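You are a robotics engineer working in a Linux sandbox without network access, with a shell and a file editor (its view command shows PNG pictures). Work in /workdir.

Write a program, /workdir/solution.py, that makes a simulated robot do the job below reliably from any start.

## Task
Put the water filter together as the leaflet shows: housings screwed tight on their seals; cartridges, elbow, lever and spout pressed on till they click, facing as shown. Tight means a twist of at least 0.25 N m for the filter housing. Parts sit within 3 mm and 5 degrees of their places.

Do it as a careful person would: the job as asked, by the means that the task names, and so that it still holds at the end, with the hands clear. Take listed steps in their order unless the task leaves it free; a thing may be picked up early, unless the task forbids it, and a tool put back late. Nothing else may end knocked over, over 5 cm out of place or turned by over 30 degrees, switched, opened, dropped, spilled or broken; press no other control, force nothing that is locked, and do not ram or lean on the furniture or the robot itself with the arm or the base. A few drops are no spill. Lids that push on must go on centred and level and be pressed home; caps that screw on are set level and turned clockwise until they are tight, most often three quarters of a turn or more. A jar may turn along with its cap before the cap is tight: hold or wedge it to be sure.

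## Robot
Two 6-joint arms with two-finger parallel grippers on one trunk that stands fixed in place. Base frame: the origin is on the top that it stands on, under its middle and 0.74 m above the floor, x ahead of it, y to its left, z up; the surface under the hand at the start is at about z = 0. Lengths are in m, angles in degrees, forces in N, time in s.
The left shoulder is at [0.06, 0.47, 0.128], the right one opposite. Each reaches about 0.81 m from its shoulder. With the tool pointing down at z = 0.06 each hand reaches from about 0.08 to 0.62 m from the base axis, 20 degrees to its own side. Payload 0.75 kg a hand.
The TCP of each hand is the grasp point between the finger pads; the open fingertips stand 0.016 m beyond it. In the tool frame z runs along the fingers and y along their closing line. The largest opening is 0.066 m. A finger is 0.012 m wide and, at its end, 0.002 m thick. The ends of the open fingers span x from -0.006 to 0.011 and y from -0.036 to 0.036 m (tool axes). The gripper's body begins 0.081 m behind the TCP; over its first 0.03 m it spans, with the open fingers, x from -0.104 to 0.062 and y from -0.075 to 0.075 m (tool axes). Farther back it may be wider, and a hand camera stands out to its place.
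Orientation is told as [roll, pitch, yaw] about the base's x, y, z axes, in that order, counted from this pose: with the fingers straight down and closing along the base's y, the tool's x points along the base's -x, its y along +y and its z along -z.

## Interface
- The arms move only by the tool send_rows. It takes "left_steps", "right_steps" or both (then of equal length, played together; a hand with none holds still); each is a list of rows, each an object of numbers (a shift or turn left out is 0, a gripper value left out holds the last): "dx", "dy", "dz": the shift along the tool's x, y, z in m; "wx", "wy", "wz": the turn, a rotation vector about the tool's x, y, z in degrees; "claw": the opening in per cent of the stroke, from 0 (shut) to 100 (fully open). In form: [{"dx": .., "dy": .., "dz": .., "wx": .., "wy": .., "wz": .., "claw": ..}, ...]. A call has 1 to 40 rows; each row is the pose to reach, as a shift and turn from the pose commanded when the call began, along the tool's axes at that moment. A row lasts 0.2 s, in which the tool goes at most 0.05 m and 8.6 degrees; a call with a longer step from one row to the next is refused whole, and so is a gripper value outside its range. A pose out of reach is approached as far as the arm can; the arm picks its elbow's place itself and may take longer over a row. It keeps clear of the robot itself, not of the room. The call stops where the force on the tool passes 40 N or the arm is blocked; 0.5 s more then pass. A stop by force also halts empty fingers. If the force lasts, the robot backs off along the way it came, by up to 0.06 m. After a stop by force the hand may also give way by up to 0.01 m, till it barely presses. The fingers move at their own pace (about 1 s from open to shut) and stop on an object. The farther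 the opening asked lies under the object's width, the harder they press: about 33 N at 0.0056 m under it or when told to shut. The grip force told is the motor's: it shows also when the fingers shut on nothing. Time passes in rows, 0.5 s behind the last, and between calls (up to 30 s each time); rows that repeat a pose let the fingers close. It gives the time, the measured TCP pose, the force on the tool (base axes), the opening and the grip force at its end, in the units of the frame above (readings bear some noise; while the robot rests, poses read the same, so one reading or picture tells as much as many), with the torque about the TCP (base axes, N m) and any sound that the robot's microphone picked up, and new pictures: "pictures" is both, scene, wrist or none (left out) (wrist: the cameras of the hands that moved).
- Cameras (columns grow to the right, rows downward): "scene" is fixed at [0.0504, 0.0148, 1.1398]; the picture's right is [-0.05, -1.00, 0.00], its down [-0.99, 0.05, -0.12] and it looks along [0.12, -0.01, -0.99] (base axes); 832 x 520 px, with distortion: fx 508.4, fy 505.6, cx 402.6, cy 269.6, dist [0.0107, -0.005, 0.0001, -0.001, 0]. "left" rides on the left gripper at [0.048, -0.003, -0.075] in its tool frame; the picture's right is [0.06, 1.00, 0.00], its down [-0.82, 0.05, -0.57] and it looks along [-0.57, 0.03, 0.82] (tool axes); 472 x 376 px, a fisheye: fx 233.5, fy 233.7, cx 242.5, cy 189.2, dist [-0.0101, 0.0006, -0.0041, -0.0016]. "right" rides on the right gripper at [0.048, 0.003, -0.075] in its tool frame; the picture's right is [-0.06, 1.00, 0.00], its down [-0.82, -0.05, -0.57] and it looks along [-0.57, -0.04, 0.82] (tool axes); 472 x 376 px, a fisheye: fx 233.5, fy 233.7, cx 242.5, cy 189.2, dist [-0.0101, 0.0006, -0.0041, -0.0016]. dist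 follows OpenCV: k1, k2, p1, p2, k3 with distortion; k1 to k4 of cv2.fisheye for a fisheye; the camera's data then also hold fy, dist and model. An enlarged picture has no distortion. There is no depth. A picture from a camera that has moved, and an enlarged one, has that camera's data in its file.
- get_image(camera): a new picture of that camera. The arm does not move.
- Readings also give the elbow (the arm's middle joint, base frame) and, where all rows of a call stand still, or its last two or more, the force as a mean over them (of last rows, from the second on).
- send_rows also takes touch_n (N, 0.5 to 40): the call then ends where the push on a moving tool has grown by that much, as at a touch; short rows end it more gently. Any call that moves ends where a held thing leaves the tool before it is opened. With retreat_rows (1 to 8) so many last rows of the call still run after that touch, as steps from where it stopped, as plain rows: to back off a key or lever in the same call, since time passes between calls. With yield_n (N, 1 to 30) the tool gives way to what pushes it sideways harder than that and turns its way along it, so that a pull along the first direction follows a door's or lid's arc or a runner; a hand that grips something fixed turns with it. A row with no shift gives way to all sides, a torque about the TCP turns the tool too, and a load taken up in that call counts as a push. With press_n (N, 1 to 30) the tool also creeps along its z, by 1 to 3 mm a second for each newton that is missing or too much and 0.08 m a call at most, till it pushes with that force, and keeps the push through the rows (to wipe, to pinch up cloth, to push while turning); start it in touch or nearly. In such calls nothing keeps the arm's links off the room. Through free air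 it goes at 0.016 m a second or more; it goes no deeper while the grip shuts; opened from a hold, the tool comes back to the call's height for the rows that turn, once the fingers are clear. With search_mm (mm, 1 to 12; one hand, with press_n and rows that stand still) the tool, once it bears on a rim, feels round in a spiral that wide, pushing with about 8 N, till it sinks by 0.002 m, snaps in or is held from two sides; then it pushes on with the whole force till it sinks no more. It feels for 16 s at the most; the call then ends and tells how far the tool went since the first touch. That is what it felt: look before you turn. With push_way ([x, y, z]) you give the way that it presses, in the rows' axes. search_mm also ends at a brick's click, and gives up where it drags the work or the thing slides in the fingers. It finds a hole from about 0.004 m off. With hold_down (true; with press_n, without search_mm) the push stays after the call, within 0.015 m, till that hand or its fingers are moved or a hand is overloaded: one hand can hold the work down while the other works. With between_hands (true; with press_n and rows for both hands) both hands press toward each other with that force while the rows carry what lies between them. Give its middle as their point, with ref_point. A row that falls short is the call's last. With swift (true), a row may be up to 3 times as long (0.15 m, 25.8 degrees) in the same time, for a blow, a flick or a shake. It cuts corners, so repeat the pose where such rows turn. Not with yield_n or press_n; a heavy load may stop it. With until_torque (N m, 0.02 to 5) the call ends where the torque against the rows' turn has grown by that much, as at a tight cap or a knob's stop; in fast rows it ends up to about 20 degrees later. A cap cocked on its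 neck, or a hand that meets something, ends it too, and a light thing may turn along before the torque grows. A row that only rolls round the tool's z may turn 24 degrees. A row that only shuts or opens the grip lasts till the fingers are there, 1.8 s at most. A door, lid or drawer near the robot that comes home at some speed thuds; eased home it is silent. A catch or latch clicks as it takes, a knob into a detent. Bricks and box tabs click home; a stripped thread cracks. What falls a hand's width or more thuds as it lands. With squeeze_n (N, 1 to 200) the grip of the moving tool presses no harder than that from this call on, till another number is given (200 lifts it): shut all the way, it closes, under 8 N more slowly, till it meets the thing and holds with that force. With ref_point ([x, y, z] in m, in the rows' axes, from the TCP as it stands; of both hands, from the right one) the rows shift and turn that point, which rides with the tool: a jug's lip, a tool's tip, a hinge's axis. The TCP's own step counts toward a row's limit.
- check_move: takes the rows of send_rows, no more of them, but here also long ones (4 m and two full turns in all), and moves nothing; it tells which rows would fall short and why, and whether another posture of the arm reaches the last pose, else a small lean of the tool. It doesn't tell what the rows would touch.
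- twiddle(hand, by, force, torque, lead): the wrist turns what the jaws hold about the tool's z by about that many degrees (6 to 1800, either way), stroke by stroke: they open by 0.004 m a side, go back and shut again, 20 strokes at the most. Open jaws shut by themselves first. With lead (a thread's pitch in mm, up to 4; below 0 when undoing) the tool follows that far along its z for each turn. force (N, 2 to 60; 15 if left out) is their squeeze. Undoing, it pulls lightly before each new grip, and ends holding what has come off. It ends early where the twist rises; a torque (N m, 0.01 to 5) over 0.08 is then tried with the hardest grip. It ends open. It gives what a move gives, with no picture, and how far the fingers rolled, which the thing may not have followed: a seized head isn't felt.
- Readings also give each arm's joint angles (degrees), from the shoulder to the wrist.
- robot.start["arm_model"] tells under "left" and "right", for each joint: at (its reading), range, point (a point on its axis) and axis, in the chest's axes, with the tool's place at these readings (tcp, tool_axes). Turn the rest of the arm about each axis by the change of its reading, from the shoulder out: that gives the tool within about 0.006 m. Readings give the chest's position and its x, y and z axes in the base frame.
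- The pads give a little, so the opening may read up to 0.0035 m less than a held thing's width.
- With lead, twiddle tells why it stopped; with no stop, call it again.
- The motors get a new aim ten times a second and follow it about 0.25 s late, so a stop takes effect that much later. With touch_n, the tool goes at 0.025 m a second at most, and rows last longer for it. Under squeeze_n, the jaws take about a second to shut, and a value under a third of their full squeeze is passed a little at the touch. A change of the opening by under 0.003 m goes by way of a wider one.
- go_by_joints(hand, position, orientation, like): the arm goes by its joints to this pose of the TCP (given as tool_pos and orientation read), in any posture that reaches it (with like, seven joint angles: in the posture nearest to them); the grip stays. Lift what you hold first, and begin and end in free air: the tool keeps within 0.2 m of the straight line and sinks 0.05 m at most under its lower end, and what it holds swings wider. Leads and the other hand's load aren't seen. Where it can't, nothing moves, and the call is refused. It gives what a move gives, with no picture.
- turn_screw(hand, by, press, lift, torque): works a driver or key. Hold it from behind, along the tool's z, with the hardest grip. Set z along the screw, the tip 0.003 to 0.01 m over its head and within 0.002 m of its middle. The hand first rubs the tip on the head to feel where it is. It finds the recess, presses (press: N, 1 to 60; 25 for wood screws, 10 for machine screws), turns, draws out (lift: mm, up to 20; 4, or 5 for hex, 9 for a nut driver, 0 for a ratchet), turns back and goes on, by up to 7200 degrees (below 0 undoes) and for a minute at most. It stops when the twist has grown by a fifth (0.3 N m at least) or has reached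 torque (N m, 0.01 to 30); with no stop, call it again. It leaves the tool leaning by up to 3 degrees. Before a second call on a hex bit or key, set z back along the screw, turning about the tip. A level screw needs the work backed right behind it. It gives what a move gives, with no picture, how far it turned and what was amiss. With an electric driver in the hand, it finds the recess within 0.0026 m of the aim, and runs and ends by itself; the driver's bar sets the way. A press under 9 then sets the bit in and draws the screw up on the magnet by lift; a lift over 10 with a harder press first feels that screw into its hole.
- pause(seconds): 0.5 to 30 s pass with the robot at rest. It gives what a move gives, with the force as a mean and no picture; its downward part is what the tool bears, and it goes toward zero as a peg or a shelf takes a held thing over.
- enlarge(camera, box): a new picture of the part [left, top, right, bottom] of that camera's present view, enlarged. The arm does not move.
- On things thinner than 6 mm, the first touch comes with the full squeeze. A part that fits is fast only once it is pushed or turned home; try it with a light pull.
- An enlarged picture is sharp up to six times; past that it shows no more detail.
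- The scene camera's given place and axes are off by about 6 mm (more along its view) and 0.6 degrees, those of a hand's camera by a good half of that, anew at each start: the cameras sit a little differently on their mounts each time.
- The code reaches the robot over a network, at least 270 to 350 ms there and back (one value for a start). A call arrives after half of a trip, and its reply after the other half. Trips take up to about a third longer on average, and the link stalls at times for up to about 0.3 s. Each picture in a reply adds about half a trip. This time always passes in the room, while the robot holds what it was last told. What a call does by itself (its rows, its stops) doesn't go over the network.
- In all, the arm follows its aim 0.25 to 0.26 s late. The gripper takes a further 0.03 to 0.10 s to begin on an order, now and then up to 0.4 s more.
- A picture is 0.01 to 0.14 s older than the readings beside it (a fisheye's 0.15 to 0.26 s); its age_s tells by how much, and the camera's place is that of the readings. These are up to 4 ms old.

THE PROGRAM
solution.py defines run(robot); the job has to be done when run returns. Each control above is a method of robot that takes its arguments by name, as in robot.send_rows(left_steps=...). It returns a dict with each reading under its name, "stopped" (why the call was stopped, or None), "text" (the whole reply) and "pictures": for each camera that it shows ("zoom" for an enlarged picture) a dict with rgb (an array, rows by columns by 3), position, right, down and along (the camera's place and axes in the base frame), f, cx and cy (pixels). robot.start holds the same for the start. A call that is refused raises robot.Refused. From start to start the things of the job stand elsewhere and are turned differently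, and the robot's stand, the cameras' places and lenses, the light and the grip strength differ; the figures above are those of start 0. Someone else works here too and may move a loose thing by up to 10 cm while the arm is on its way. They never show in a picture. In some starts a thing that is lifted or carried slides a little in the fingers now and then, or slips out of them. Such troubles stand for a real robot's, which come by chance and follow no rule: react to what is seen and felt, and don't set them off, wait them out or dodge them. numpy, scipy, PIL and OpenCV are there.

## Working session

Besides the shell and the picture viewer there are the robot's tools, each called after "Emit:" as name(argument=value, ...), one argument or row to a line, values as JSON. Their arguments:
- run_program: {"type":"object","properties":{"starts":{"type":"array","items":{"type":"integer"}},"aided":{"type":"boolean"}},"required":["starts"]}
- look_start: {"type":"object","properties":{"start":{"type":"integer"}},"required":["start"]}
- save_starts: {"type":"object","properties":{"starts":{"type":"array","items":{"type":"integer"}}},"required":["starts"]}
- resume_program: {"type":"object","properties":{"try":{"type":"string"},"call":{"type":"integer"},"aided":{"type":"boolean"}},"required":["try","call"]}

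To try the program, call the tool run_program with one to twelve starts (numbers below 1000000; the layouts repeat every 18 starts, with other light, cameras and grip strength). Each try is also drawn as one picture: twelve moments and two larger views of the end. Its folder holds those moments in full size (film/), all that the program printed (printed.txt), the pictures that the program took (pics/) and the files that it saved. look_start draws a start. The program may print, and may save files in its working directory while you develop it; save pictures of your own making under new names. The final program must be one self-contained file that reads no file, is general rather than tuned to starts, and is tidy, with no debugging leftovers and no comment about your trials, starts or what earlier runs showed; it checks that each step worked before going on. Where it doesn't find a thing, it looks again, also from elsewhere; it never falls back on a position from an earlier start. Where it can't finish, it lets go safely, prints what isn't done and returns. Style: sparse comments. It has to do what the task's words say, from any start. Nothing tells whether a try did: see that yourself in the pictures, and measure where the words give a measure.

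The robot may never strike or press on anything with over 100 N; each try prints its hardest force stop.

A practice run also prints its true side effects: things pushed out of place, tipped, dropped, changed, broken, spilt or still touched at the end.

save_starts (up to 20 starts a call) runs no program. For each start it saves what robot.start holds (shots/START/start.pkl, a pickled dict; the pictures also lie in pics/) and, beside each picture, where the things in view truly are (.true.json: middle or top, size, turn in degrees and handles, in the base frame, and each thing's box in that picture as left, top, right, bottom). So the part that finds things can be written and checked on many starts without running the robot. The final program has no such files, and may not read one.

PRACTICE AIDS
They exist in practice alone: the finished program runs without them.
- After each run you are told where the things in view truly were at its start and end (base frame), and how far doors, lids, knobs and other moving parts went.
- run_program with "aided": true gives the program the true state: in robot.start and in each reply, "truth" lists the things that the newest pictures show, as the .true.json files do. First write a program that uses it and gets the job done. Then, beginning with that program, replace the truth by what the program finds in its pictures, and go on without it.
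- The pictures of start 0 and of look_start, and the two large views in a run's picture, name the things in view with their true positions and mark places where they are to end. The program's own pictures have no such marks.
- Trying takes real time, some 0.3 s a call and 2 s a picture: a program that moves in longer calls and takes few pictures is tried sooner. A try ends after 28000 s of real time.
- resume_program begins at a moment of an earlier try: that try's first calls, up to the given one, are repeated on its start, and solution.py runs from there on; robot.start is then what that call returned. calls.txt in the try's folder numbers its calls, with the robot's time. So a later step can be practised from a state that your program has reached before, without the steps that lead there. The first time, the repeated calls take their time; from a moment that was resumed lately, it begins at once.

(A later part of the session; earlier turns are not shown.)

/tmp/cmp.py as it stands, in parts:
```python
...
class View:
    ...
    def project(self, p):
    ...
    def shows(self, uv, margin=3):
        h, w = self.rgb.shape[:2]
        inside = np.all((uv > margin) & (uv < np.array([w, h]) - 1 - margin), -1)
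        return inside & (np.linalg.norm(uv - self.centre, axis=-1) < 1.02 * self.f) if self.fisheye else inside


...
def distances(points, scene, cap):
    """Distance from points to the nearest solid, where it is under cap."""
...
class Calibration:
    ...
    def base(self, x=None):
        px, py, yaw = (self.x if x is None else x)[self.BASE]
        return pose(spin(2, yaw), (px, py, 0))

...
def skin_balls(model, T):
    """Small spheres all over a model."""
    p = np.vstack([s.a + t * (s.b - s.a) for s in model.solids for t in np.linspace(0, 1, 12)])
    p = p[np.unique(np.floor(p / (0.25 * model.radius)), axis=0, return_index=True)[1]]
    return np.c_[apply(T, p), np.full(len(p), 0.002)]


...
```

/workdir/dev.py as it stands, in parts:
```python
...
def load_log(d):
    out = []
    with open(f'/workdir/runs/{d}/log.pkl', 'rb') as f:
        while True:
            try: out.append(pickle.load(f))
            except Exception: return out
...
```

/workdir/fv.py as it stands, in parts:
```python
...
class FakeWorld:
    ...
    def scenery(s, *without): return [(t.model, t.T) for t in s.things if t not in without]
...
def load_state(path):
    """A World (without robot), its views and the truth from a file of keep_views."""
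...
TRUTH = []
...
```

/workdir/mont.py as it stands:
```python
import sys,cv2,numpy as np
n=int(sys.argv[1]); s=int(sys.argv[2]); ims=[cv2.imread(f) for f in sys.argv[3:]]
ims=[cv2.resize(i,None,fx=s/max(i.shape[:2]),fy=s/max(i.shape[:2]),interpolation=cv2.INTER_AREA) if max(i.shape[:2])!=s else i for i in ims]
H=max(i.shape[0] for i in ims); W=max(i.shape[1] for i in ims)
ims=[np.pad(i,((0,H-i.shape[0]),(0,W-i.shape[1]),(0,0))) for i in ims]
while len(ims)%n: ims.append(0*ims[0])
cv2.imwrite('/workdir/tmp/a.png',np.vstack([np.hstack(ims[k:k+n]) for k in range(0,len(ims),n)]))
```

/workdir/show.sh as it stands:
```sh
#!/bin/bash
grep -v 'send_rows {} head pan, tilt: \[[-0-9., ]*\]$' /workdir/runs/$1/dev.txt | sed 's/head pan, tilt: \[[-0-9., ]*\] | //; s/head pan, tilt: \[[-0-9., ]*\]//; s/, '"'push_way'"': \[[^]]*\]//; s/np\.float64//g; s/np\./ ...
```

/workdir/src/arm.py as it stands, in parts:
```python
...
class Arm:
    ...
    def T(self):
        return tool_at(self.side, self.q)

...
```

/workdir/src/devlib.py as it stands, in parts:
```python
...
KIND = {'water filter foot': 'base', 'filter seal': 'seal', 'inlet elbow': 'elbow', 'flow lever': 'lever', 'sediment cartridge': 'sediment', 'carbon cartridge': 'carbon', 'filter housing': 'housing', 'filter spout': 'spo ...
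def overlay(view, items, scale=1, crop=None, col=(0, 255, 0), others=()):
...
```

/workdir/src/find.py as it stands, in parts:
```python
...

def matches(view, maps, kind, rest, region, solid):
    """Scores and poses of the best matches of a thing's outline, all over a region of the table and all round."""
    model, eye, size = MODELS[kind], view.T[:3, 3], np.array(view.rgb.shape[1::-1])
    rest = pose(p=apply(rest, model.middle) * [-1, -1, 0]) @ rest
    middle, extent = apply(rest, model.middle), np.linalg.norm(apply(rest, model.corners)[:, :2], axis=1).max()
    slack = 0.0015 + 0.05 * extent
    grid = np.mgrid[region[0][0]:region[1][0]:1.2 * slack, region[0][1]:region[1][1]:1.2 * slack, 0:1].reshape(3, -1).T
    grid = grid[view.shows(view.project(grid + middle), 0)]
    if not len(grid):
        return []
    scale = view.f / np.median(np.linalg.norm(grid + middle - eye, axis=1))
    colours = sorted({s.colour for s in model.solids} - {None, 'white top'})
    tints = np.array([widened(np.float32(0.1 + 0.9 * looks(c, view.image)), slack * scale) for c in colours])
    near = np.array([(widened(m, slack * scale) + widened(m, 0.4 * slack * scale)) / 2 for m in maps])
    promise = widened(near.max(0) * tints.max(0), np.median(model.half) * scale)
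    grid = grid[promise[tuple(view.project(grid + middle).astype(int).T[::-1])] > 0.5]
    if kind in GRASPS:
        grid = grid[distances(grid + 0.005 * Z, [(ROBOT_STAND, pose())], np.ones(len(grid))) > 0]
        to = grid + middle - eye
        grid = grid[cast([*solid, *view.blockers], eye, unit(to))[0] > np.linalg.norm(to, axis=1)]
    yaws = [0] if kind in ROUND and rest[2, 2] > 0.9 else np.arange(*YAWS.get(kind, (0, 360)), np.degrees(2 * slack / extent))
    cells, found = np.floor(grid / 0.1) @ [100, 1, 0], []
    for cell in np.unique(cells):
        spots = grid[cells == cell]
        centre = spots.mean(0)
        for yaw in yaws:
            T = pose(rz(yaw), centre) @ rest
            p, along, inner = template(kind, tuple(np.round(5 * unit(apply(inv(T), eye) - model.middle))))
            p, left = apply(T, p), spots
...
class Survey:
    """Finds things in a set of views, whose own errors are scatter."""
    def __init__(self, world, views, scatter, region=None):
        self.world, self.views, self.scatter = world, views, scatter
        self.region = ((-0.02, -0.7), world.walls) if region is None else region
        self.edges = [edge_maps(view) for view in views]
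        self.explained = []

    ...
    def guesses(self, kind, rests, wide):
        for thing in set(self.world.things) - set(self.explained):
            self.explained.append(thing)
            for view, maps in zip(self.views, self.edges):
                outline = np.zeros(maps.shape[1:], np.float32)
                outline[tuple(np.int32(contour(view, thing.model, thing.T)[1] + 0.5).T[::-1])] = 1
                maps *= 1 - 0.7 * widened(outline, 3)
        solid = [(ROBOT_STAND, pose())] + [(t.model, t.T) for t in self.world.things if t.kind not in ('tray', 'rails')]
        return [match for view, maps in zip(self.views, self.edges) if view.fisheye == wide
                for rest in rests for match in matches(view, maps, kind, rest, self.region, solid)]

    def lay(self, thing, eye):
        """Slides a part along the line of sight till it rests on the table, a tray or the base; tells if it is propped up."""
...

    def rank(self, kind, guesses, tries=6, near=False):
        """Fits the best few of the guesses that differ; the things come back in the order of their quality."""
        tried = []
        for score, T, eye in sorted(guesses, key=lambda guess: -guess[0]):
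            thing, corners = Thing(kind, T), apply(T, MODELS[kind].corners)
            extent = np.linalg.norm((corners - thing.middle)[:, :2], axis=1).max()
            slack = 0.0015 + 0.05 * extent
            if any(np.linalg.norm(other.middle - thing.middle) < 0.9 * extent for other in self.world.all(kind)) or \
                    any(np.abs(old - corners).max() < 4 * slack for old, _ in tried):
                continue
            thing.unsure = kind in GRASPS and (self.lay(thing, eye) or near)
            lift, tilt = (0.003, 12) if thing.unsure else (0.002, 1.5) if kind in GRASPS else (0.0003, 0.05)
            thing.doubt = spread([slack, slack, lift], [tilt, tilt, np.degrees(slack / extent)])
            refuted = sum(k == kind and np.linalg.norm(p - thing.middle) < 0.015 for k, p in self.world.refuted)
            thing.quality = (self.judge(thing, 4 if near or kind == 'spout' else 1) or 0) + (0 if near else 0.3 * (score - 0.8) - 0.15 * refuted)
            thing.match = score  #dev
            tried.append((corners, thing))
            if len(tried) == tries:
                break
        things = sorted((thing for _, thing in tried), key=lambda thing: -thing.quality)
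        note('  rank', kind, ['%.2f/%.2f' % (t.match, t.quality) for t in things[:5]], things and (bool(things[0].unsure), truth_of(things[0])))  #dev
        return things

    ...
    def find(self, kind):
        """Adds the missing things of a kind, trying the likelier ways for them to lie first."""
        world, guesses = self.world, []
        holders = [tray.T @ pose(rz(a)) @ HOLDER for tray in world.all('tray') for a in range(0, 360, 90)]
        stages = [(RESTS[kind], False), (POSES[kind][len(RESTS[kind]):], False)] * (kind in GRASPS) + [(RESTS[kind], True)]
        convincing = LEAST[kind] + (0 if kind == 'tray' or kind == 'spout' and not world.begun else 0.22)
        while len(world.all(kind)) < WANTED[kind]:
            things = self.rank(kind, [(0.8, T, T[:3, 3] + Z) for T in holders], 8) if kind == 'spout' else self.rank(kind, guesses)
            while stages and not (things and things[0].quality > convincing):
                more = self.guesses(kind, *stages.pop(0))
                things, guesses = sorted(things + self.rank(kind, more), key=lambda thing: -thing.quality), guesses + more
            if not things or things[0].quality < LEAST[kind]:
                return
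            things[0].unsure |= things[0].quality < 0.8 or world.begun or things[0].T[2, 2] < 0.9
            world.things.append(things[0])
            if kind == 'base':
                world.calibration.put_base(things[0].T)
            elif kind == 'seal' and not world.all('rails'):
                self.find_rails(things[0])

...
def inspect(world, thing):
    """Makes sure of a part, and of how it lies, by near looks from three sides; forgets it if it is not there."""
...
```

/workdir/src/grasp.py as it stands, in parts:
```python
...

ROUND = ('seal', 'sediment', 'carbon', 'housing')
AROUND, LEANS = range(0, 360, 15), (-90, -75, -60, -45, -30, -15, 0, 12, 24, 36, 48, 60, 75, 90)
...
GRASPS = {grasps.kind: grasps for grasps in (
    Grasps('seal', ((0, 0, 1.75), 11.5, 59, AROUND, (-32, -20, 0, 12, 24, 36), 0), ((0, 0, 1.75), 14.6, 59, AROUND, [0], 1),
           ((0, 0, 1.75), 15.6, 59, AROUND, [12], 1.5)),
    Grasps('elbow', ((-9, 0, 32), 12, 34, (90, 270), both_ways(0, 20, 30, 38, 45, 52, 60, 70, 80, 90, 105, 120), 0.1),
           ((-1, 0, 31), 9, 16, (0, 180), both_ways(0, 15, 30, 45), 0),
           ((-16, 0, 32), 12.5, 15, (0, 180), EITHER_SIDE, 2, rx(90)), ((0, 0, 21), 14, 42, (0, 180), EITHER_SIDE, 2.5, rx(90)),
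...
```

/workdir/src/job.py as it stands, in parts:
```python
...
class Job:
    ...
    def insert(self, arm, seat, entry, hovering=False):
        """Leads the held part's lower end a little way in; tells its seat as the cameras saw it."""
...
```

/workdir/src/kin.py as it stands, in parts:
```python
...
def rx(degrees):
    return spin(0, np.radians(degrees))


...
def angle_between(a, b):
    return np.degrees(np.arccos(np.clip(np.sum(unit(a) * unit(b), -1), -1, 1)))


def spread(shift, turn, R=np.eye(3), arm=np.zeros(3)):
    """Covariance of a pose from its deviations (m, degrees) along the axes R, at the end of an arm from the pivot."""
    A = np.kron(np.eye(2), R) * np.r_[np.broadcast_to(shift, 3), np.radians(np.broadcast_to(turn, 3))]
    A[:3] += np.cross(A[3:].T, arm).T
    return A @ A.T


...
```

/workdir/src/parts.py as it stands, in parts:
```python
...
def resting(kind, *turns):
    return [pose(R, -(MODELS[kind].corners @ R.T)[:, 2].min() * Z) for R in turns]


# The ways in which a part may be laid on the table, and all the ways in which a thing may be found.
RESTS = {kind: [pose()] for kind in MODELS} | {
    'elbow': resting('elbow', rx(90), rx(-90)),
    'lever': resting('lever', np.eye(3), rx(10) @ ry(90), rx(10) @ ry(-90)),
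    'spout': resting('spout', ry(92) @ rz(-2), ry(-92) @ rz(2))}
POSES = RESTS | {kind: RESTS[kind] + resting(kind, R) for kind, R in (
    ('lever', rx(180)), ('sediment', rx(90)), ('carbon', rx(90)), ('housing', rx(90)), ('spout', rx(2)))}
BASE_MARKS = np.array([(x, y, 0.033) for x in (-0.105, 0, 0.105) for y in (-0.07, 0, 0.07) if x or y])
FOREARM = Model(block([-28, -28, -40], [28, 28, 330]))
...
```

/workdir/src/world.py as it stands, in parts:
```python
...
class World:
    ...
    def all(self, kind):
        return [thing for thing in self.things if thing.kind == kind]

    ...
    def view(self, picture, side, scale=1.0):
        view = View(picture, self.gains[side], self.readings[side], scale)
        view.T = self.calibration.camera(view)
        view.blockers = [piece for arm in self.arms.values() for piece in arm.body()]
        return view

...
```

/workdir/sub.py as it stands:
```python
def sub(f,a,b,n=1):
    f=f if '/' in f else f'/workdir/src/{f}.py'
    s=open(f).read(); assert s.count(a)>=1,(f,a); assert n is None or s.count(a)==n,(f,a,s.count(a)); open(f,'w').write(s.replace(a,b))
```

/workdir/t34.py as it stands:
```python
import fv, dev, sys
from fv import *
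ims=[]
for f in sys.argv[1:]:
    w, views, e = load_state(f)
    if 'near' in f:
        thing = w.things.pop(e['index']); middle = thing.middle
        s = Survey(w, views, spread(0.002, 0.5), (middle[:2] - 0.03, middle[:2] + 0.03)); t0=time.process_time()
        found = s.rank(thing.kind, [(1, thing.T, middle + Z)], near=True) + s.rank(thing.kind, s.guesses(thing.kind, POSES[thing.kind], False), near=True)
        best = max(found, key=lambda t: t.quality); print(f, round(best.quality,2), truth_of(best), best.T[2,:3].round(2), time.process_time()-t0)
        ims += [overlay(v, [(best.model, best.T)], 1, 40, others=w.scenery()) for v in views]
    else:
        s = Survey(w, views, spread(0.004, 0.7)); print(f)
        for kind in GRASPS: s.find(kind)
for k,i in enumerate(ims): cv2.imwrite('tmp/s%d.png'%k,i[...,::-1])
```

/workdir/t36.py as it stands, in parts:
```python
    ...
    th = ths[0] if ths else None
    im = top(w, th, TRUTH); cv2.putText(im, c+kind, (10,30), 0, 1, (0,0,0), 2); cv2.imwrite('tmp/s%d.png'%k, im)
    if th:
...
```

View /workdir/tmp/a.png

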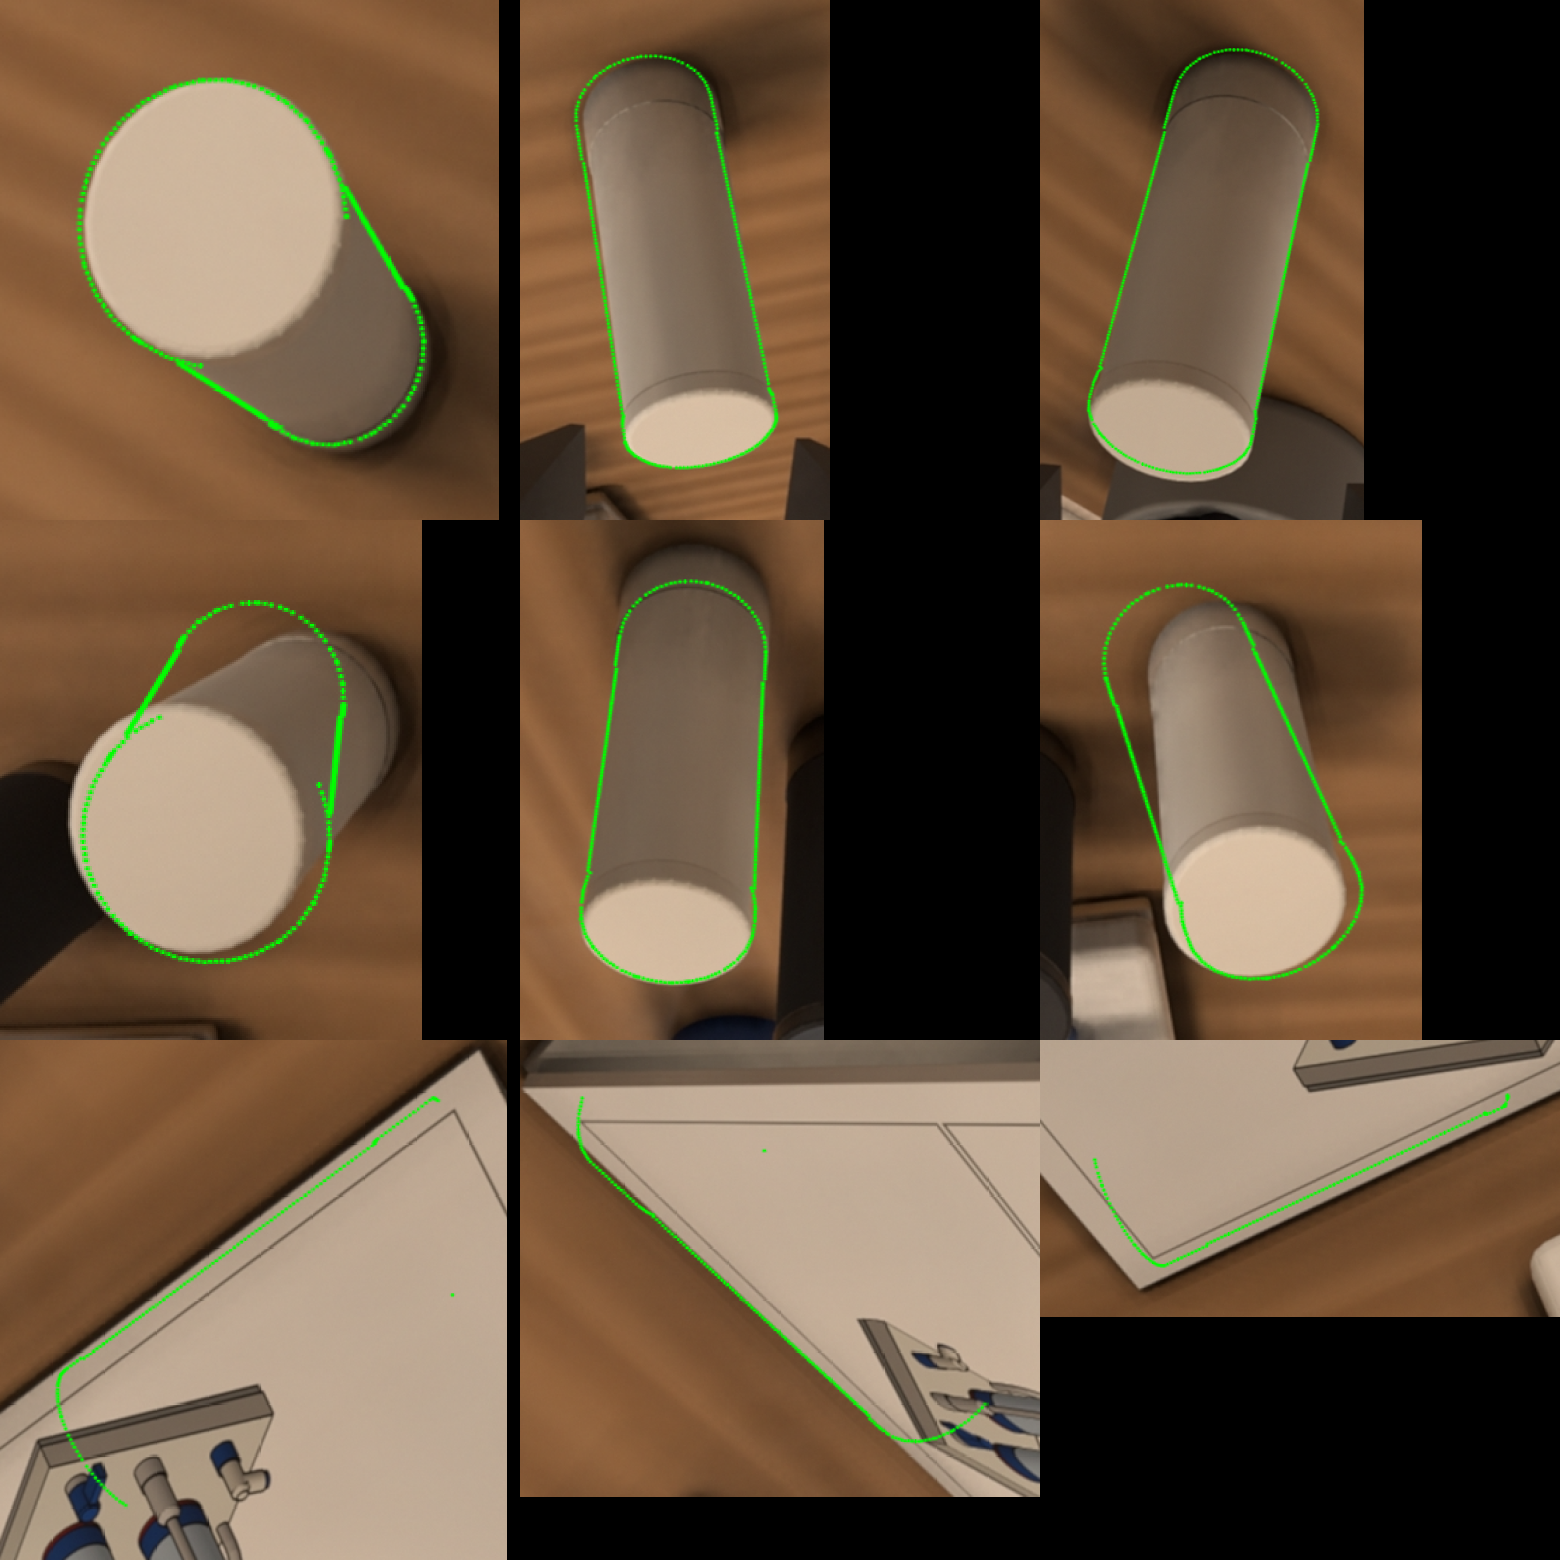

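```bash
cd /workdir; cp -r src old/src_024; cat > t37.py <<'E'
# benchmark of inspect() on all saved near views
import fv, dev, sys
from fv import *
from multiprocessing import Pool
fv.VERBOSE = False
def one(f):
    w, views, e = load_state(f)
    thing = w.things[e['index']]; w.scenery(); t0 = time.process_time()
    if not views: return None
    it = iter([[None, v] for v in views] + [[]] * 3)
    dev.photograph = lambda *a: next(it)
    q = []
    _rank = Survey.rank
    def rank(s, *a, **k):
        r = _rank(s, *a, **k); q.extend(t.quality for t in r); return r
    Survey.rank = rank
    ok = dev.inspect(w, thing); Survey.rank = _rank
    ts = [t for t in e['seen'] if KIND[t['name']] == thing.kind] or [t for t in TRUTH if KIND[t['name']] == thing.kind]
    b = [t for t in TRUTH if KIND[t['name']] == 'base'][0]
    off = w.calibration.base()[:3, 3] - [*b['centre'][:2], 0]
    if not ts: return f, thing.kind, ok, max(q), 999, 0, 0, 0
    t = min(ts, key=lambda t: np.linalg.norm(thing.middle - t['centre']))
    return f, thing.kind, ok, max(q), 1000 * np.linalg.norm(thing.middle - off - t['centre']), angle_between(thing.T[:3, 2], Z) - t['tilt'], t['tilt'], time.process_time() - t0
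if __name__ == '__main__':
    fs = sorted(glob.glob('runs/02[4-9]*/near*.pkl')) + sorted(glob.glob('runs/023*/near*.pkl'))
    rs = [r for r in Pool(2).map(one, fs, 1) if r]
    pickle.dump(rs, open('tmp/%s.pkl' % sys.argv[1], 'wb'))
    good = [r for r in rs if r[2] and r[4] < 9 and abs(r[5]) < 8]
    print(len(rs), 'good', len(good), 'cpu', np.mean([r[7] for r in rs]))
    for r in rs:
        if r not in good and (r[2] or r[4] < 45): print(r[0][5:], r[1], r[2], '%.2f err %.0f dtilt %.0f tilt %d' % r[3:7])
E
time OMP_NUM_THREADS=1 python t37.py n0
```

```text
158 good 128 cpu 2.4822642710506337
024_start74/near0486.pkl seal False 0.13 err 7 dtilt -28 tilt 30
024_start76/near0721.pkl housing False 0.47 err 28 dtilt 22 tilt 57
024_start76/near0788.pkl housing False 0.34 err 38 dtilt 34 tilt 57
024_start76/near1098.pkl housing False 0.41 err 38 dtilt 28 tilt 57
024_start78/near0814.pkl sediment False 0.34 err 2 dtilt 4 tilt 0
024_start78/near0832.pkl sediment True 0.94 err 279 dtilt 92 tilt 0
024_start80/near0159.pkl seal False 0.47 err 8 dtilt -45 tilt 52
024_start80/near0224.pkl seal False 0.45 err 29 dtilt -48 tilt 52
024_start80/near0290.pkl seal False 0.44 err 8 dtilt -46 tilt 51
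023_start54/near0533.pkl spout True 0.90 err 20 dtilt 0 tilt 2
real	3m20.579s
user	6m32.676s
sys	0m1.965s
```

```bash
cd /workdir; diff -rq src old/src_024; ls tmp/n0.pkl; OMP_NUM_THREADS=1 python t34.py runs/024_start74/near0486.pkl runs/024_start76/near0721.pkl runs/024_start80/near0159.pkl; python mont.py 3 480 tmp/s[0-8].png
```

```text
tmp/n0.pkl
  rank seal [] []
  rank seal ['0.19/0.13', '0.32/0.13', '0.23/0.08', '0.23/0.04'] (True, 'est-true [-10.5, 12.5, 9.7] yaw 0.0/34 tilt 0.0/30')
runs/024_start74/near0486.pkl 0.13 est-true [-10.5, 12.5, 9.7] yaw 0.0/34 tilt 0.0/30 [0. 0. 1.] 2.687051685
  rank housing ['1.00/0.46'] (True, 'est-true [4.2, -6.7, -1.7] yaw 133.3/-101 tilt 57.7/57')
  rank housing ['0.53/0.47', '0.55/0.38', '0.56/0.34', '0.56/0.31', '0.72/0.23'] (True, 'est-true [15.7, -10.5, -24.3] yaw 96.5/-101 tilt 74.9/57')
runs/024_start76/near0721.pkl 0.47 est-true [15.7, -10.5, -24.3] yaw 96.5/-101 tilt 74.9/57 [0.02 0.97 0.26] 2.622035705
  rank seal ['1.00/0.46'] (True, 'est-true [-9.2, 1.2, 3.1] yaw -2.3/61 tilt 21.3/52')
  rank seal ['0.74/0.47', '0.19/0.10', '0.24/0.04'] (True, 'est-true [-9.3, 1.1, 2.7] yaw -4.0/61 tilt 21.4/52')
runs/024_start80/near0159.pkl 0.47 est-true [-9.3, 1.1, 2.7] yaw -4.0/61 tilt 21.4/52 [-0.36  0.03  0.93] 2.101876153
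```

View /workdir/tmp/a.png

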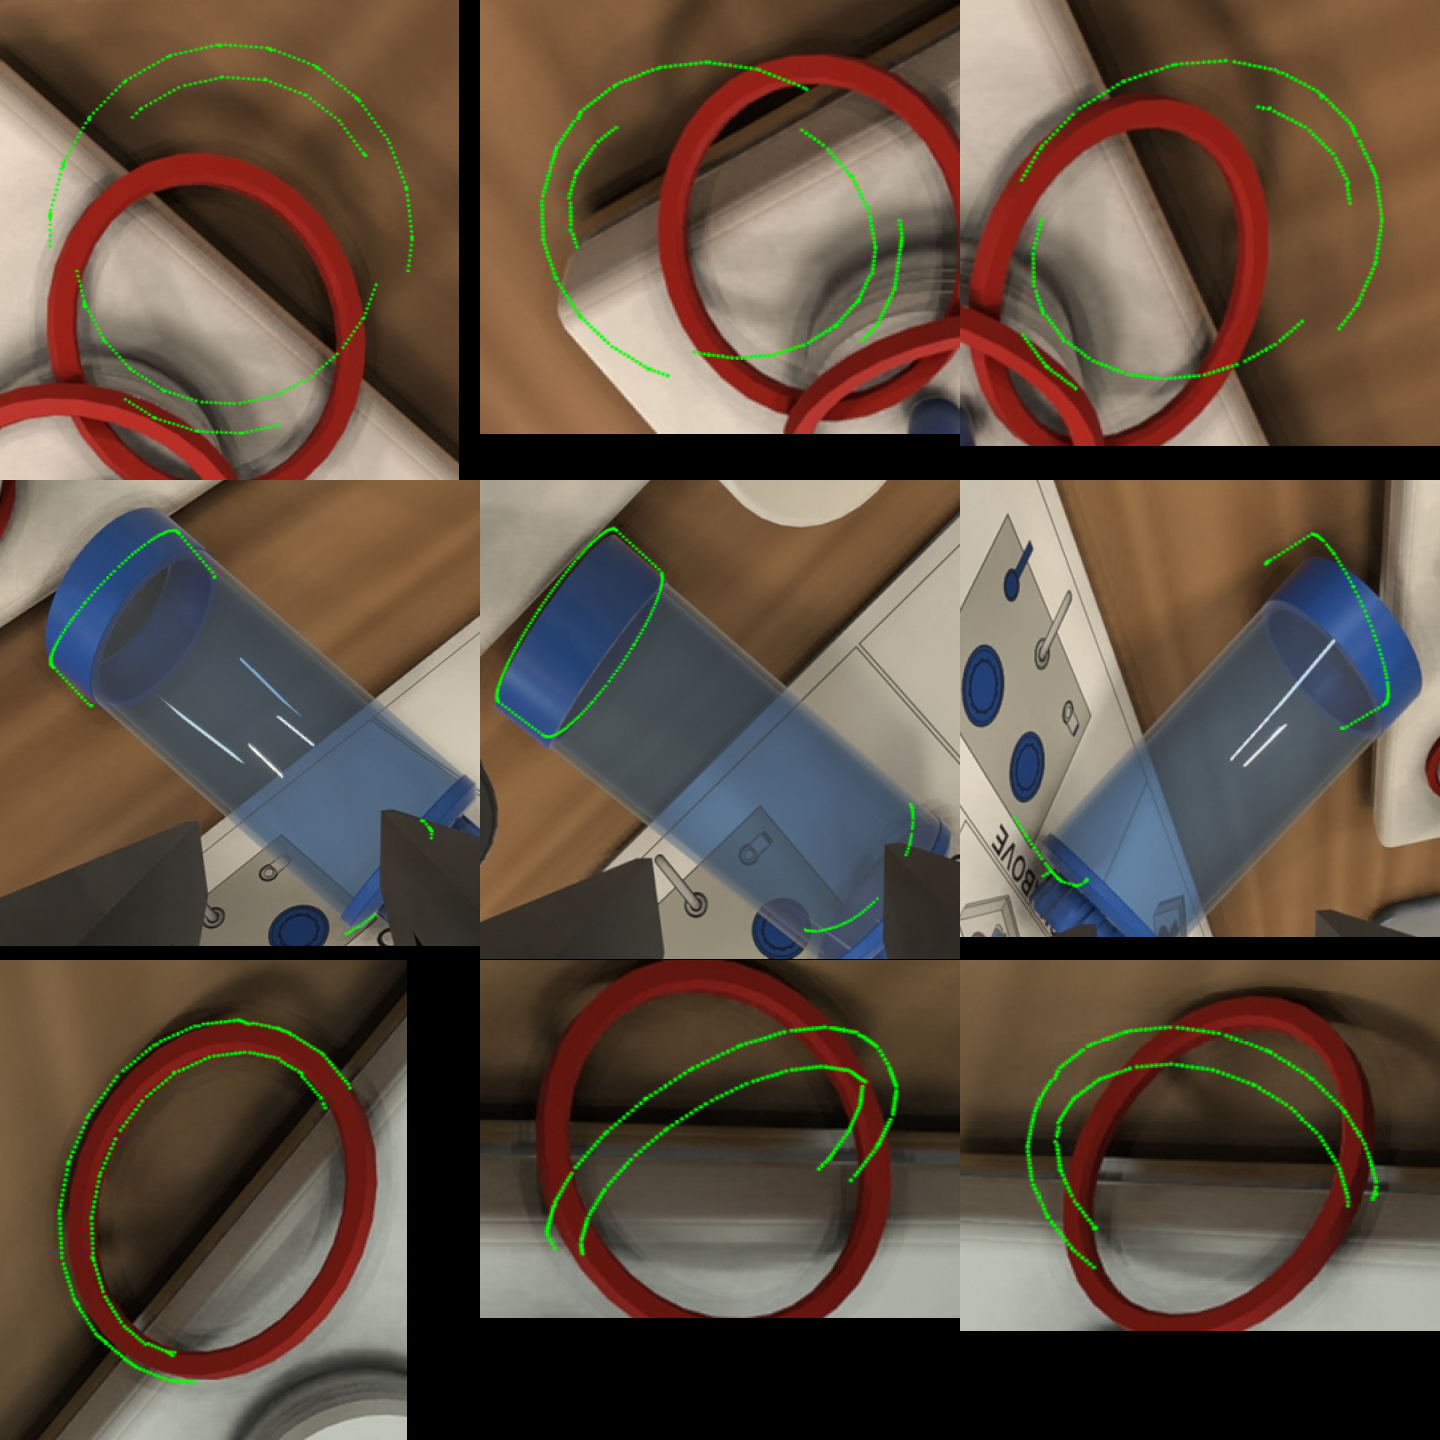

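```bash
cd /workdir; for n in 022_start44 022_start53 023_start17 024_start80 024_start74; do echo "== $n"; ./show.sh $n | grep -B6 -m1 'passed its limit' | cut -c1-260; done; sed -n 1,60p dev.py
```

```text
== 022_start44
[128 302s]   base 0.87/558 anchor 0.95/541 [-3.0,-0.2,0.1] [0.0,0.4,0.7]
[128 302s]   check first seal ['0.92/96','0.58/304'] 0.2 tilt 0.4 yaw -70.8 TRUE mid [-50.6,29.4,34.0] yaw 15 tilt 0
[128 302s] DONE first seal
[128 302s] PLAN second seal left True 0.3 row 2 lean 1 0 yaw -0
[132 313s]   sight seal 0.91 459 [-0.8,0.2,-0.5] [0.4,0.1,0.8] est-true [-9.1,1.2,-1.7] yaw 1.6/92 tilt 0.1/0
[136 318s]   sight seal 0.95 452 [0.1,-0.0,0.5] [-0.2,0.0,0.1] est-true [-9.0,1.1,-1.3] yaw 1.6/92 tilt 0.4/0
[138 322s] send_rows {} stopped in row 3 (left hand): the force on the tool passed its limit at 48 N (the readings are from after the stop); the commanded pose is now the measured one
== 022_start53
[109 254s]   base 0.88/596 anchor 0.94/505 [-1.0,1.4,0.8] [0.1,0.6,0.1]
[109 254s]   check first seal ['0.93/95','0.60/335'] 0.4 tilt 0.7 yaw 50.9 TRUE mid [-49.9,29.9,34.0] yaw 138 tilt 0
[109 254s] DONE first seal
[109 254s] PLAN second seal left True 0.6 row 2 lean 1 0 yaw 0
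[113 265s]   sight seal 0.94 486 [1.6,-2.1,0.6] [0.8,-0.3,2.5] est-true [-6.2,-2.5,0.1] yaw 2.5/90 tilt 0.3/0
[118 271s]   sight seal 0.98 475 [0.5,-0.2,0.1] [-0.0,-0.2,0.9] est-true [-5.7,-2.7,0.2] yaw 3.4/90 tilt 0.3/0
[121 277s] send_rows {} stopped in row 3 (left hand): the force on the tool passed its limit at 43 N (the readings are from after the stop); the commanded pose is now the measured one
== 023_start17
[157 346s]   base 0.92/548 anchor 0.95/634 [0.5,1.1,-0.2] [0.2,0.6,0.3]
[157 346s]   check second seal ['0.95/128','0.71/303'] 0.7 tilt 0.4 yaw 47.8 TRUE mid [50.7,30.9,34.0] yaw 138 tilt 0
[157 346s] DONE second seal
[157 346s] PLAN elbow left True 3.31 row 35 lean 46 60 yaw -0
[161 358s]   sight elbow 0.85 236 [-0.1,-1.0,-1.7] [-0.2,0.5,0.8] est-true [-7.1,-4.2,-1.4] yaw -74.4/-75 tilt 105.3/106
[166 364s]   sight elbow 0.96 230 [0.4,-0.6,-0.4] [-0.6,-0.2,-0.2] est-true [-6.7,-4.8,-1.8] yaw -74.6/-75 tilt 105.3/106
[167 367s] send_rows {} stopped in row 6 (left hand): the force on the tool passed its limit at 42 N (the readings are from after the stop); the commanded pose is now the measured one
== 024_start80
[298 682s]   rank seal ['1.00/0.88'] (True,'est-true [-9.4,2.8,1.5] yaw -3.4/64 tilt 50.4/51')
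[298 682s]   rank seal ['0.56/0.88','0.43/0.88','0.16/0.10','0.12/0.09','0.23/0.00'] (True,'est-true [-10.4,2.2,1.2] yaw 13.8/64 tilt 50.4/51')
[298 682s]   inspect seal True est-true [-9.4,2.8,1.5] yaw -3.4/64 tilt 50.4/51
[299 691s] PLAN second seal left True 1.62 row 1 lean 33 20 yaw 0
[302 695s]   sight seal 0.81 438 [-1.1,0.7,-2.0] [-0.4,0.1,-0.8] est-true [-10.5,3.5,-0.3] yaw -3.8/64 tilt 50.7/51
[310 706s]   sight seal 0.79 414 [-0.6,0.3,0.3] [-0.1,-0.6,0.1] est-true [-11.1,3.8,-0.0] yaw -3.7/64 tilt 51.1/51
[315 715s] send_rows {} stopped in row 3 (left hand): the force on the tool passed its limit at 46 N (the readings are from after the stop); the commanded pose is now the measured one
== 024_start74
[274 682s]   base 0.86/578 anchor 0.89/515 [-0.3,-0.0,1.4] [0.2,0.2,0.2]
[274 682s]   match 1 0.85 ['250'] ['0.85/123','0.85/441']
[274 682s]   measure [0.2,0.4,1.7] [2.2,0.9,2.4] est-true [-2.8,-1.2,0.1] yaw -10.8/73 tilt 2.0/2
[275 687s]   hover [-0.6,-0.1,19.9] [-0.0,-0.1,0.1]
[276 690s]   lowered 0 [-0.0,-0.1,19.1] [-0.6,-0.1,0.3] F [0,5,27] T [0.8,0.45,-0.16] []
[277 692s]   lowered 1 [0.2,-1.3,8.1] [-0.2,0.2,0.5] F [1,4,26] T [0.84,0.46,-0.18] []
[279 694s] send_rows {} stopped in row 1 (left hand): the force on the tool passed its limit at 41 N (the readings are from after the stop); the commanded pose is now the measured one
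import json, pickle, glob, sys, os, time
ALL = 'kin cam solid parts fit calib arm grasp world plan find job'
for f in os.environ.get('MODS', ALL).split():
    if os.path.exists(f'/workdir/src/{f}.py'): exec(compile(open(f'/workdir/src/{f}.py').read(), f'/workdir/src/{f}.py', 'exec'))
exec(open('/workdir/src/devlib.py').read())
def shot(i): return pickle.load(open(f'/workdir/shots/{i}/start.pkl', 'rb'))
def truth(i):
    th = {}
    for c in ['scene', 'left', 'right']:
        for t in json.load(open(f'/workdir/shots/{i}/pics/000_{c}.true.json'))['things']:
            th[(t['name'], tuple(t['centre']))] = t
    return list(th.values())
def load_log(d):
    out = []
    with open(f'/workdir/runs/{d}/log.pkl', 'rb') as f:
        while True:
            try: out.append(pickle.load(f))
            except Exception: return out
def load_pic(d, p):
    return dict(p, rgb=cv2.imread(f'/workdir/runs/{d}/' + p['file'])[..., ::-1].copy())
def grid(ims, n, size=None):
    if size: ims = [fitto(i, *size) for i in ims]
    H = max(i.shape[0] for i in ims); W = max(i.shape[1] for i in ims)
    ims = [np.pad(i, ((0, H - i.shape[0]), (0, W - i.shape[1]), (0, 0))) for i in ims]
    while len(ims) % n: ims.append(np.zeros_like(ims[0]))
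    return np.vstack([np.hstack(ims[k:k + n]) for k in range(0, len(ims), n)])
def save(im, n='a'): cv2.imwrite(f'/workdir/tmp/{n}.png', np.ascontiguousarray(im[..., ::-1]))
np.set_printoptions(precision=4, suppress=True, linewidth=170)
def fitto(im, w, h):
    s = min(w / im.shape[1], h / im.shape[0])
    return cv2.resize(im, None, fx=s, fy=s, interpolation=cv2.INTER_AREA if s < 1 else cv2.INTER_CUBIC)
```

```bash
cd /workdir; cat > t38.py <<'E'
from dev import *
for run, n0, n1, side in (('022_start44', 132, 139, 'left'), ('022_start53', 114, 122, 'left'), ('023_start17', 161, 168, 'left'), ('024_start80', 309, 316, 'left')):
    log = load_log(run); print(run)
    for n in range(n0, n1):
        d = log[n]
        if d['call'] == 'send_rows':
            rows = d['args'][side + '_steps']; r = rows[-1]
            print(' ', n, len(rows), {k: round(v * (1000 if k[0] == 'd' else 1), 1) for k, v in r.items()}, d[side + '_tool_pos'], d[side + '_wrist_force'], d[side + '_gripper_width'], bool(d['stopped']))
        else: print(' ', n, d['call'])
E
python t38.py; python - <<'E'
import sys; sys.path.insert(0,'/workdir')
from dev import *
F=[]
for r in sorted(glob.glob('/workdir/runs/023*')):
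    log=load_log(os.path.basename(r))
    for n,d in enumerate(log):
        if d['call']=='send_rows':
            side='left' if 'left_steps' in d['args'] else 'right'
            F.append((np.linalg.norm(d[side+'_wrist_force']), os.path.basename(r), n, len(d['args'][side+'_steps']), d['args'][side+'_steps'][-1].get('claw')))
F.sort(reverse=True); print(np.percentile([f[0] for f in F],[50,90,99])); print(F[:25])
E
```

```text
022_start44
  132 enlarge
  133 8 {'dx': 4.8, 'dy': -2.2, 'dz': 50.9, 'wx': 0.6, 'wy': 1.6, 'wz': -0.9} [0.2729, 0.442, 0.0546] [0.8, -0.5, 5.1] 0.0661 False
  134 1 {'claw': 100.0} [0.2727, 0.442, 0.0544] [0.8, 0.3, 4.8] 0.0661 False
  135 get_image
  136 enlarge
  137 6 {'dx': 1.7, 'dy': 0.2, 'dz': 29.5, 'wx': 0.1, 'wy': -0.1, 'wz': -0.9} [0.2737, 0.4427, 0.0291] [-3.9, 1.0, 33.8] 0.0661 False
  138 3 {'dx': 0.4, 'dy': -1.2, 'dz': 2.6, 'wx': -0.0, 'wy': -0.1, 'wz': -0.3} [0.2738, 0.4425, 0.0293] [-5.0, 4.0, 20.2] 0.0661 True
022_start53
  114 8 {'dx': -4.5, 'dy': -0.1, 'dz': 50.0, 'wx': 1.8, 'wy': 0.4, 'wz': -2.3} [0.2188, 0.3216, 0.0565] [1.4, -1.6, 6.1] 0.066 False
  115 3 {'dx': 0.4, 'dy': -2.1, 'dz': 0.5, 'wx': 0.5, 'wy': 0.2, 'wz': -0.2} [0.2185, 0.3223, 0.0563] [2.0, 0.7, 3.4] 0.066 False
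  116 1 {'claw': 100.0} [0.2182, 0.3225, 0.0561] [1.1, 0.1, 3.7] 0.066 False
  117 get_image
  118 enlarge
  119 7 {'dx': -1.4, 'dy': 1.8, 'dz': 29.4, 'wx': -0.7, 'wy': -0.3, 'wz': -0.9} [0.2185, 0.3207, 0.0286] [-0.5, -1.1, 29.1] 0.066 False
  120 3 {'dx': 0.7, 'dy': -1.3, 'dz': 2.1, 'wx': 0.2, 'wy': -0.1, 'wz': 0.2} [0.2186, 0.3209, 0.0285] [-5.0, 0.9, 35.7] 0.066 False
  121 3 {'dx': -0.1, 'dy': -1.3, 'dz': 2.0, 'wx': 0.2, 'wy': 0.2, 'wz': 0.4} [0.2187, 0.321, 0.0288] [-0.6, 0.8, 7.0] 0.066 True
023_start17
  161 enlarge
  162 8 {'dx': -1.9, 'dy': -3.8, 'dz': 50.8, 'wx': 1.6, 'wy': 0.6, 'wz': 0.5} [0.0951, 0.2654, 0.032] [-2.9, -2.2, 4.7] 0.066 False
  163 3 {'dx': 3.2, 'dy': -2.1, 'dz': 1.3, 'wx': 0.7, 'wy': 0.7, 'wz': 0.5} [0.098, 0.2679, 0.0315] [-2.4, -3.8, 1.3] 0.066 False
  164 1 {'claw': 84.8} [0.0993, 0.2685, 0.0316] [-3.1, -4.3, 1.5] 0.0562 False
  165 get_image
  166 enlarge
  167 6 {'dx': -3.5, 'dy': 0.5, 'dz': 29.1, 'wx': -0.9, 'wy': -0.7, 'wz': -0.1} [0.1132, 0.2688, 0.0136] [-1.7, 0.4, 1.9] 0.0564 True
024_start80
  309 get_image
  310 enlarge
  311 7 {'dx': -2.5, 'dy': 2.5, 'dz': 30.8, 'wx': -0.1, 'wy': -0.8, 'wz': -0.3} [0.2164, 0.1413, 0.0367] [-10.5, 12.1, 12.1] 0.0656 False
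  312 3 {'dx': -0.1, 'dy': -2.5, 'dz': 1.2, 'wx': 0.3, 'wy': -0.2, 'wz': 1.3} [0.2163, 0.1412, 0.0365] [-11.6, 19.9, 13.7] 0.0663 False
  313 3 {'dx': 0.0, 'dy': -1.7, 'dz': 1.2, 'wx': 0.2, 'wy': -0.1, 'wz': 0.9} [0.2168, 0.1404, 0.0366] [-14.5, 17.7, 19.5] 0.0663 False
  314 3 {'dx': 0.8, 'dy': -1.9, 'dz': 0.8, 'wx': 0.4, 'wy': 0.1, 'wz': 0.4} [0.2167, 0.1408, 0.0365] [-13.8, 22.2, 20.6] 0.0663 False
  315 3 {'dx': 0.4, 'dy': -1.9, 'dz': 0.9, 'wx': 0.4, 'wy': 0.0, 'wz': -0.8} [0.2167, 0.1405, 0.0369] [-2.6, 3.7, 3.2] 0.0663 True
[ 9.0333 18.5381 24.5649]
[(np.float64(30.374002041219395), '023_start54', 241, 3, None), (np.float64(29.58817331299788), '023_start54', 246, 6, None), (np.float64(29.024989233417468), '023_start70', 730, 9, None), (np.float64(28.616254122438875), '023_start57', 359, 7, None), (np.float64(28.318898283655034), '023_start57', 343, 3, None), (np.float64(28.270479302622373), '023_start55', 536, 7, None), (np.float64(28.07240638064361), '023_start70', 678, 9, None), (np.float64(28.02712971390399), '023_start69', 619, 6, None), (np.float64(27.93671419476528), '023_start57', 344, 3, None), (np.float64(27.65881414666941), '023_start63', 629, 7, None), (np.float64(27.561023203067048), '023_start67', 146, 12, None), (np.float64(27.4300929637506), '023_start9', 174, 31, None), (np.float64(27.241879523997607), '023_start69', 620, 3, None), (np.float64(27.108670199771883), '023_start55', 546, 9, None), (np.float64(26.856842703489924), '023_start57', 127, 3, None), (np.float64(26.83486538069457), '023_start67', 403, 1, 100.0), (np.float64(26.822751536708534), '023_start54', 234, 6, None), (np.float64(26.701685340067957), '023_start57', 130, 3, None), (np.float64(26.635690342095508), '023_start17', 153, 13, None), (np.float64(26.41968962724581), '023_start63',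 634, 7, None), (np.float64(26.33021078533174), '023_start57', 128, 3, None), (np.float64(26.2381401779928), '023_start57', 126, 7, None), (np.float64(26.189119878300605), '023_start17', 148, 3, None), (np.float64(26.187019685332658), '023_start17', 138, 6, None), (np.float64(26.08351970114463), '023_start54', 744, 7, None)]
```

```bash
cd /workdir; cat sub.py; cat > tmp/e1.py <<'E'
from sub import sub
sub('parts', '''# The ways in which a part may be laid on the table, and all the ways in which a thing may be found.
RESTS''', '''# The ways in which a thing usually rests, in which it may lie after a fall, and in which it may lean on something.
TUBES = ('sediment', 'carbon', 'housing')
RESTS''')
sub('parts', '''POSES = RESTS | {kind: RESTS[kind] + resting(kind, R) for kind, R in (
    ('lever', rx(180)), ('sediment', rx(90)), ('carbon', rx(90)), ('housing', rx(90)), ('spout', rx(2)))}
''', '''FALLEN = {kind: resting(kind, rx(90)) for kind in TUBES} | {'lever': resting('lever', rx(180)), 'seal': [], 'elbow': [], 'spout': []}
LEANING = {kind: resting(kind, rx(65), rx(115)) for kind in TUBES} | {
    'seal': resting('seal', rx(25), rx(50)), 'spout': resting('spout', rx(2)), 'elbow': [], 'lever': []}
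''')
sub('grasp', "ROUND = ('seal', 'sediment', 'carbon', 'housing')", "ROUND = ('seal', *TUBES)")
sub('find', '''def matches(view, maps, kind, rest, region, solid):
    """Scores and poses of the best matches of a thing's outline, all over a region of the table and all round."""''',
'''def matches(view, maps, kind, rest, region, solid, base):
    """Scores and poses of the best matches of a thing's outline, all over a region of the table or base and all round."""''')
sub('find', '''    grid = grid[view.shows(view.project(grid + middle), 0)]
''', '''    grid[distances(grid + 0.02 * Z, base, np.ones(len(grid))) < 0, 2] = BASE_MARKS[0, 2]
    grid = grid[view.shows(view.project(grid + middle), 0)]
''')
sub('find', "rest[2, 2] > 0.9 else np.arange", "rest[2, 2] > 0.99 else np.arange")
sub('find', '''        return [match for view, maps in zip(self.views, self.edges) if view.fisheye == wide
                for rest in rests for match in matches(view, maps, kind, rest, self.region, solid)]''',
'''        base = [(t.model, t.T) for t in self.world.all('base') if self.world.begun and kind in GRASPS]
        return [match for view, maps in zip(self.views, self.edges) if view.fisheye == wide
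                for rest in rests for match in matches(view, maps, kind, rest, self.region, solid, base)]''')
sub('find', '''    def rank(self, kind, guesses, tries=6, near=False):''', '''    def rank(self, kind, guesses, tries=6, loose=False):''')
sub('find', '''        tried = []
        for score''', '''        tried, near = [], self.region is not self.table
        for score''')
sub('find', '''        self.region = ((-0.02, -0.7), world.walls) if region is None else region
''', '''        self.table = (-0.02, -0.7), world.walls
        self.region = self.table if region is None else region
''')
sub('find', "(self.lay(thing, eye) or near)", "(self.lay(thing, eye) or loose or 0.1 < abs(T[2, 2]) < 0.99)")
sub('find', '''            thing.match = score  #dev
''', '''            if kind in GRASPS:
                skin = skin_balls(thing.model, thing.T)[:, :3]
                thing.quality -= np.mean(distances(skin, self.world.scenery(), np.ones(len(skin))) < -0.004)
            thing.match = score  #dev
''')
sub('find', '''        stages = [(RESTS[kind], False), (POSES[kind][len(RESTS[kind]):], False)] * (kind in GRASPS) + [(RESTS[kind], True)]
''', '''        stages = [(rests[kind], False) for rests in (RESTS, FALLEN, LEANING)[:2 + world.begun] if kind in GRASPS]
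        stages.append((RESTS[kind], True))
''')
sub('find', '''    found = survey.rank(thing.kind, [(1, thing.T, middle + Z)], near=True) + \\
        survey.rank(thing.kind, survey.guesses(thing.kind, POSES[thing.kind], False), near=True)
    best = max(found, key=lambda thing: thing.quality, default=None)
''', '''    found = survey.rank(thing.kind, [(1, thing.T, middle + Z)], loose=True)
    for rests in (RESTS[thing.kind] + FALLEN[thing.kind], LEANING[thing.kind]):
        guesses = survey.guesses(thing.kind, rests, False)
        found += survey.rank(thing.kind, guesses, loose=True) + survey.rank(thing.kind, guesses, 3)
        best = max(found, key=lambda thing: thing.quality, default=None)
        if best and best.quality > 0.8:
            break
''')
E
python tmp/e1.py; grep -n POSES src/*.py t3[0-9].py | cut -c1-120; time OMP_NUM_THREADS=1 python t37.py n1
```

```text
def sub(f,a,b,n=1):
    f=f if '/' in f else f'/workdir/src/{f}.py'
    s=open(f).read(); assert s.count(a)>=1,(f,a); assert n is None or s.count(a)==n,(f,a,s.count(a)); open(f,'w').write(s.replace(a,b))
t30.py:23:        T = pose(rz(rng.uniform(0, 360)), rng.uniform([0.1, -0.4, 0], [0.55, 0.45, 0])) @ POSES[step.kind][pi]
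t30.py:34:    jobs = [(k, pi, seed, 0) for k in ks for pi in range(len(POSES[STEPS[k][1]])) for seed in range(int(sys.ar
t31.py:7:        T = pose(rz(rng.uniform(0, 360)), rng.uniform([0.1, -0.4, 0], [0.55, 0.45, 0])) @ POSES[step.kind][pi]
t34.py:9:        found = s.rank(thing.kind, [(1, thing.T, middle + Z)], near=True) + s.rank(thing.kind, s.guesses(thing.
158 good 135 cpu 4.8920482908987335
024_start74/near0486.pkl seal False 0.46 err 7 dtilt -28 tilt 30
024_start78/near0832.pkl sediment True 0.72 err 278 dtilt 90 tilt 0
024_start80/near0409.pkl elbow False 0.44 err 4 dtilt -0 tilt 90
024_start82/near0611.pkl lever True 0.89 err 297 dtilt 164 tilt 15
023_start54/near0533.pkl spout True 0.90 err 20 dtilt 0 tilt 2
real	6m33.590s
user	12m52.977s
sys	0m2.653s
```

```bash
cd /workdir; cat > t34.py <<'E'
import fv, dev, sys
from fv import *
ims=[]
for f in sys.argv[1:]:
    w, views, e = load_state(f); w.scenery()
    if 'near' in f:
        thing = w.things[e['index']]; it = iter([[None, v] for v in views] + [[]] * 3); dev.photograph = lambda *a: next(it); got = []
        fv.snap = dev.snap = lambda tag, v, w, best: got.append(overlay(v, [(best.model, best.T)], 1, 60, others=[s for s in w.scenery()]))
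        print(f, inspect(w, thing)); ims += got
    else:
        s = Survey(w, views, spread(0.004, 0.7)); print(f); t0 = time.process_time()
        for kind in GRASPS: s.find(kind)
        print(time.process_time() - t0)
for k,i in enumerate(ims): cv2.imwrite('tmp/s%d.png'%k,i[...,::-1])
E
OMP_NUM_THREADS=1 python t34.py runs/024_start82/near0611.pkl runs/024_start80/near0409.pkl; python mont.py 3 480 tmp/s[0-5].png
```

```text
  rank lever ['1.00/0.13'] (True, 'est-true [-6.3, -277.3, -25.9] yaw -159.6/-59 tilt 12.8/15')
  rank lever ['0.42/0.36', '0.41/0.23', '0.45/0.22', '0.41/0.21', '0.45/0.21'] (True, 'est-true [-13.6, -264.8, -25.6] yaw -136.6/-59 tilt 157.9/15')
  rank lever ['0.45/0.89', '0.42/0.36', '0.45/0.20'] (False, 'est-true [-3.1, -292.5, -26.8] yaw -169.9/-59 tilt 179.2/15')
  inspect lever True est-true [-3.1, -292.5, -26.8] yaw -169.9/-59 tilt 179.2/15
runs/024_start82/near0611.pkl True
  rank elbow ['1.00/0.44'] (True, 'est-true [-9.2, 1.0, -2.0] yaw -72.3/-72 tilt 91.7/90')
  rank elbow ['0.45/0.44', '0.48/0.44', '0.48/0.42', '0.78/0.42', '0.51/0.30'] (True, 'est-true [-7.6, 1.0, -2.1] yaw -72.4/-72 tilt 91.8/90')
  rank elbow ['0.78/0.41', '0.51/-0.07', '0.48/-0.13'] (False, 'est-true [-10.1, 0.5, -1.7] yaw -72.1/-72 tilt 90.2/90')
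  rank elbow [] []
  rank elbow [] []
  inspect elbow False est-true [-8.0, 3.6, -2.8] yaw -73.4/-72 tilt 89.6/90
runs/024_start80/near0409.pkl False
```

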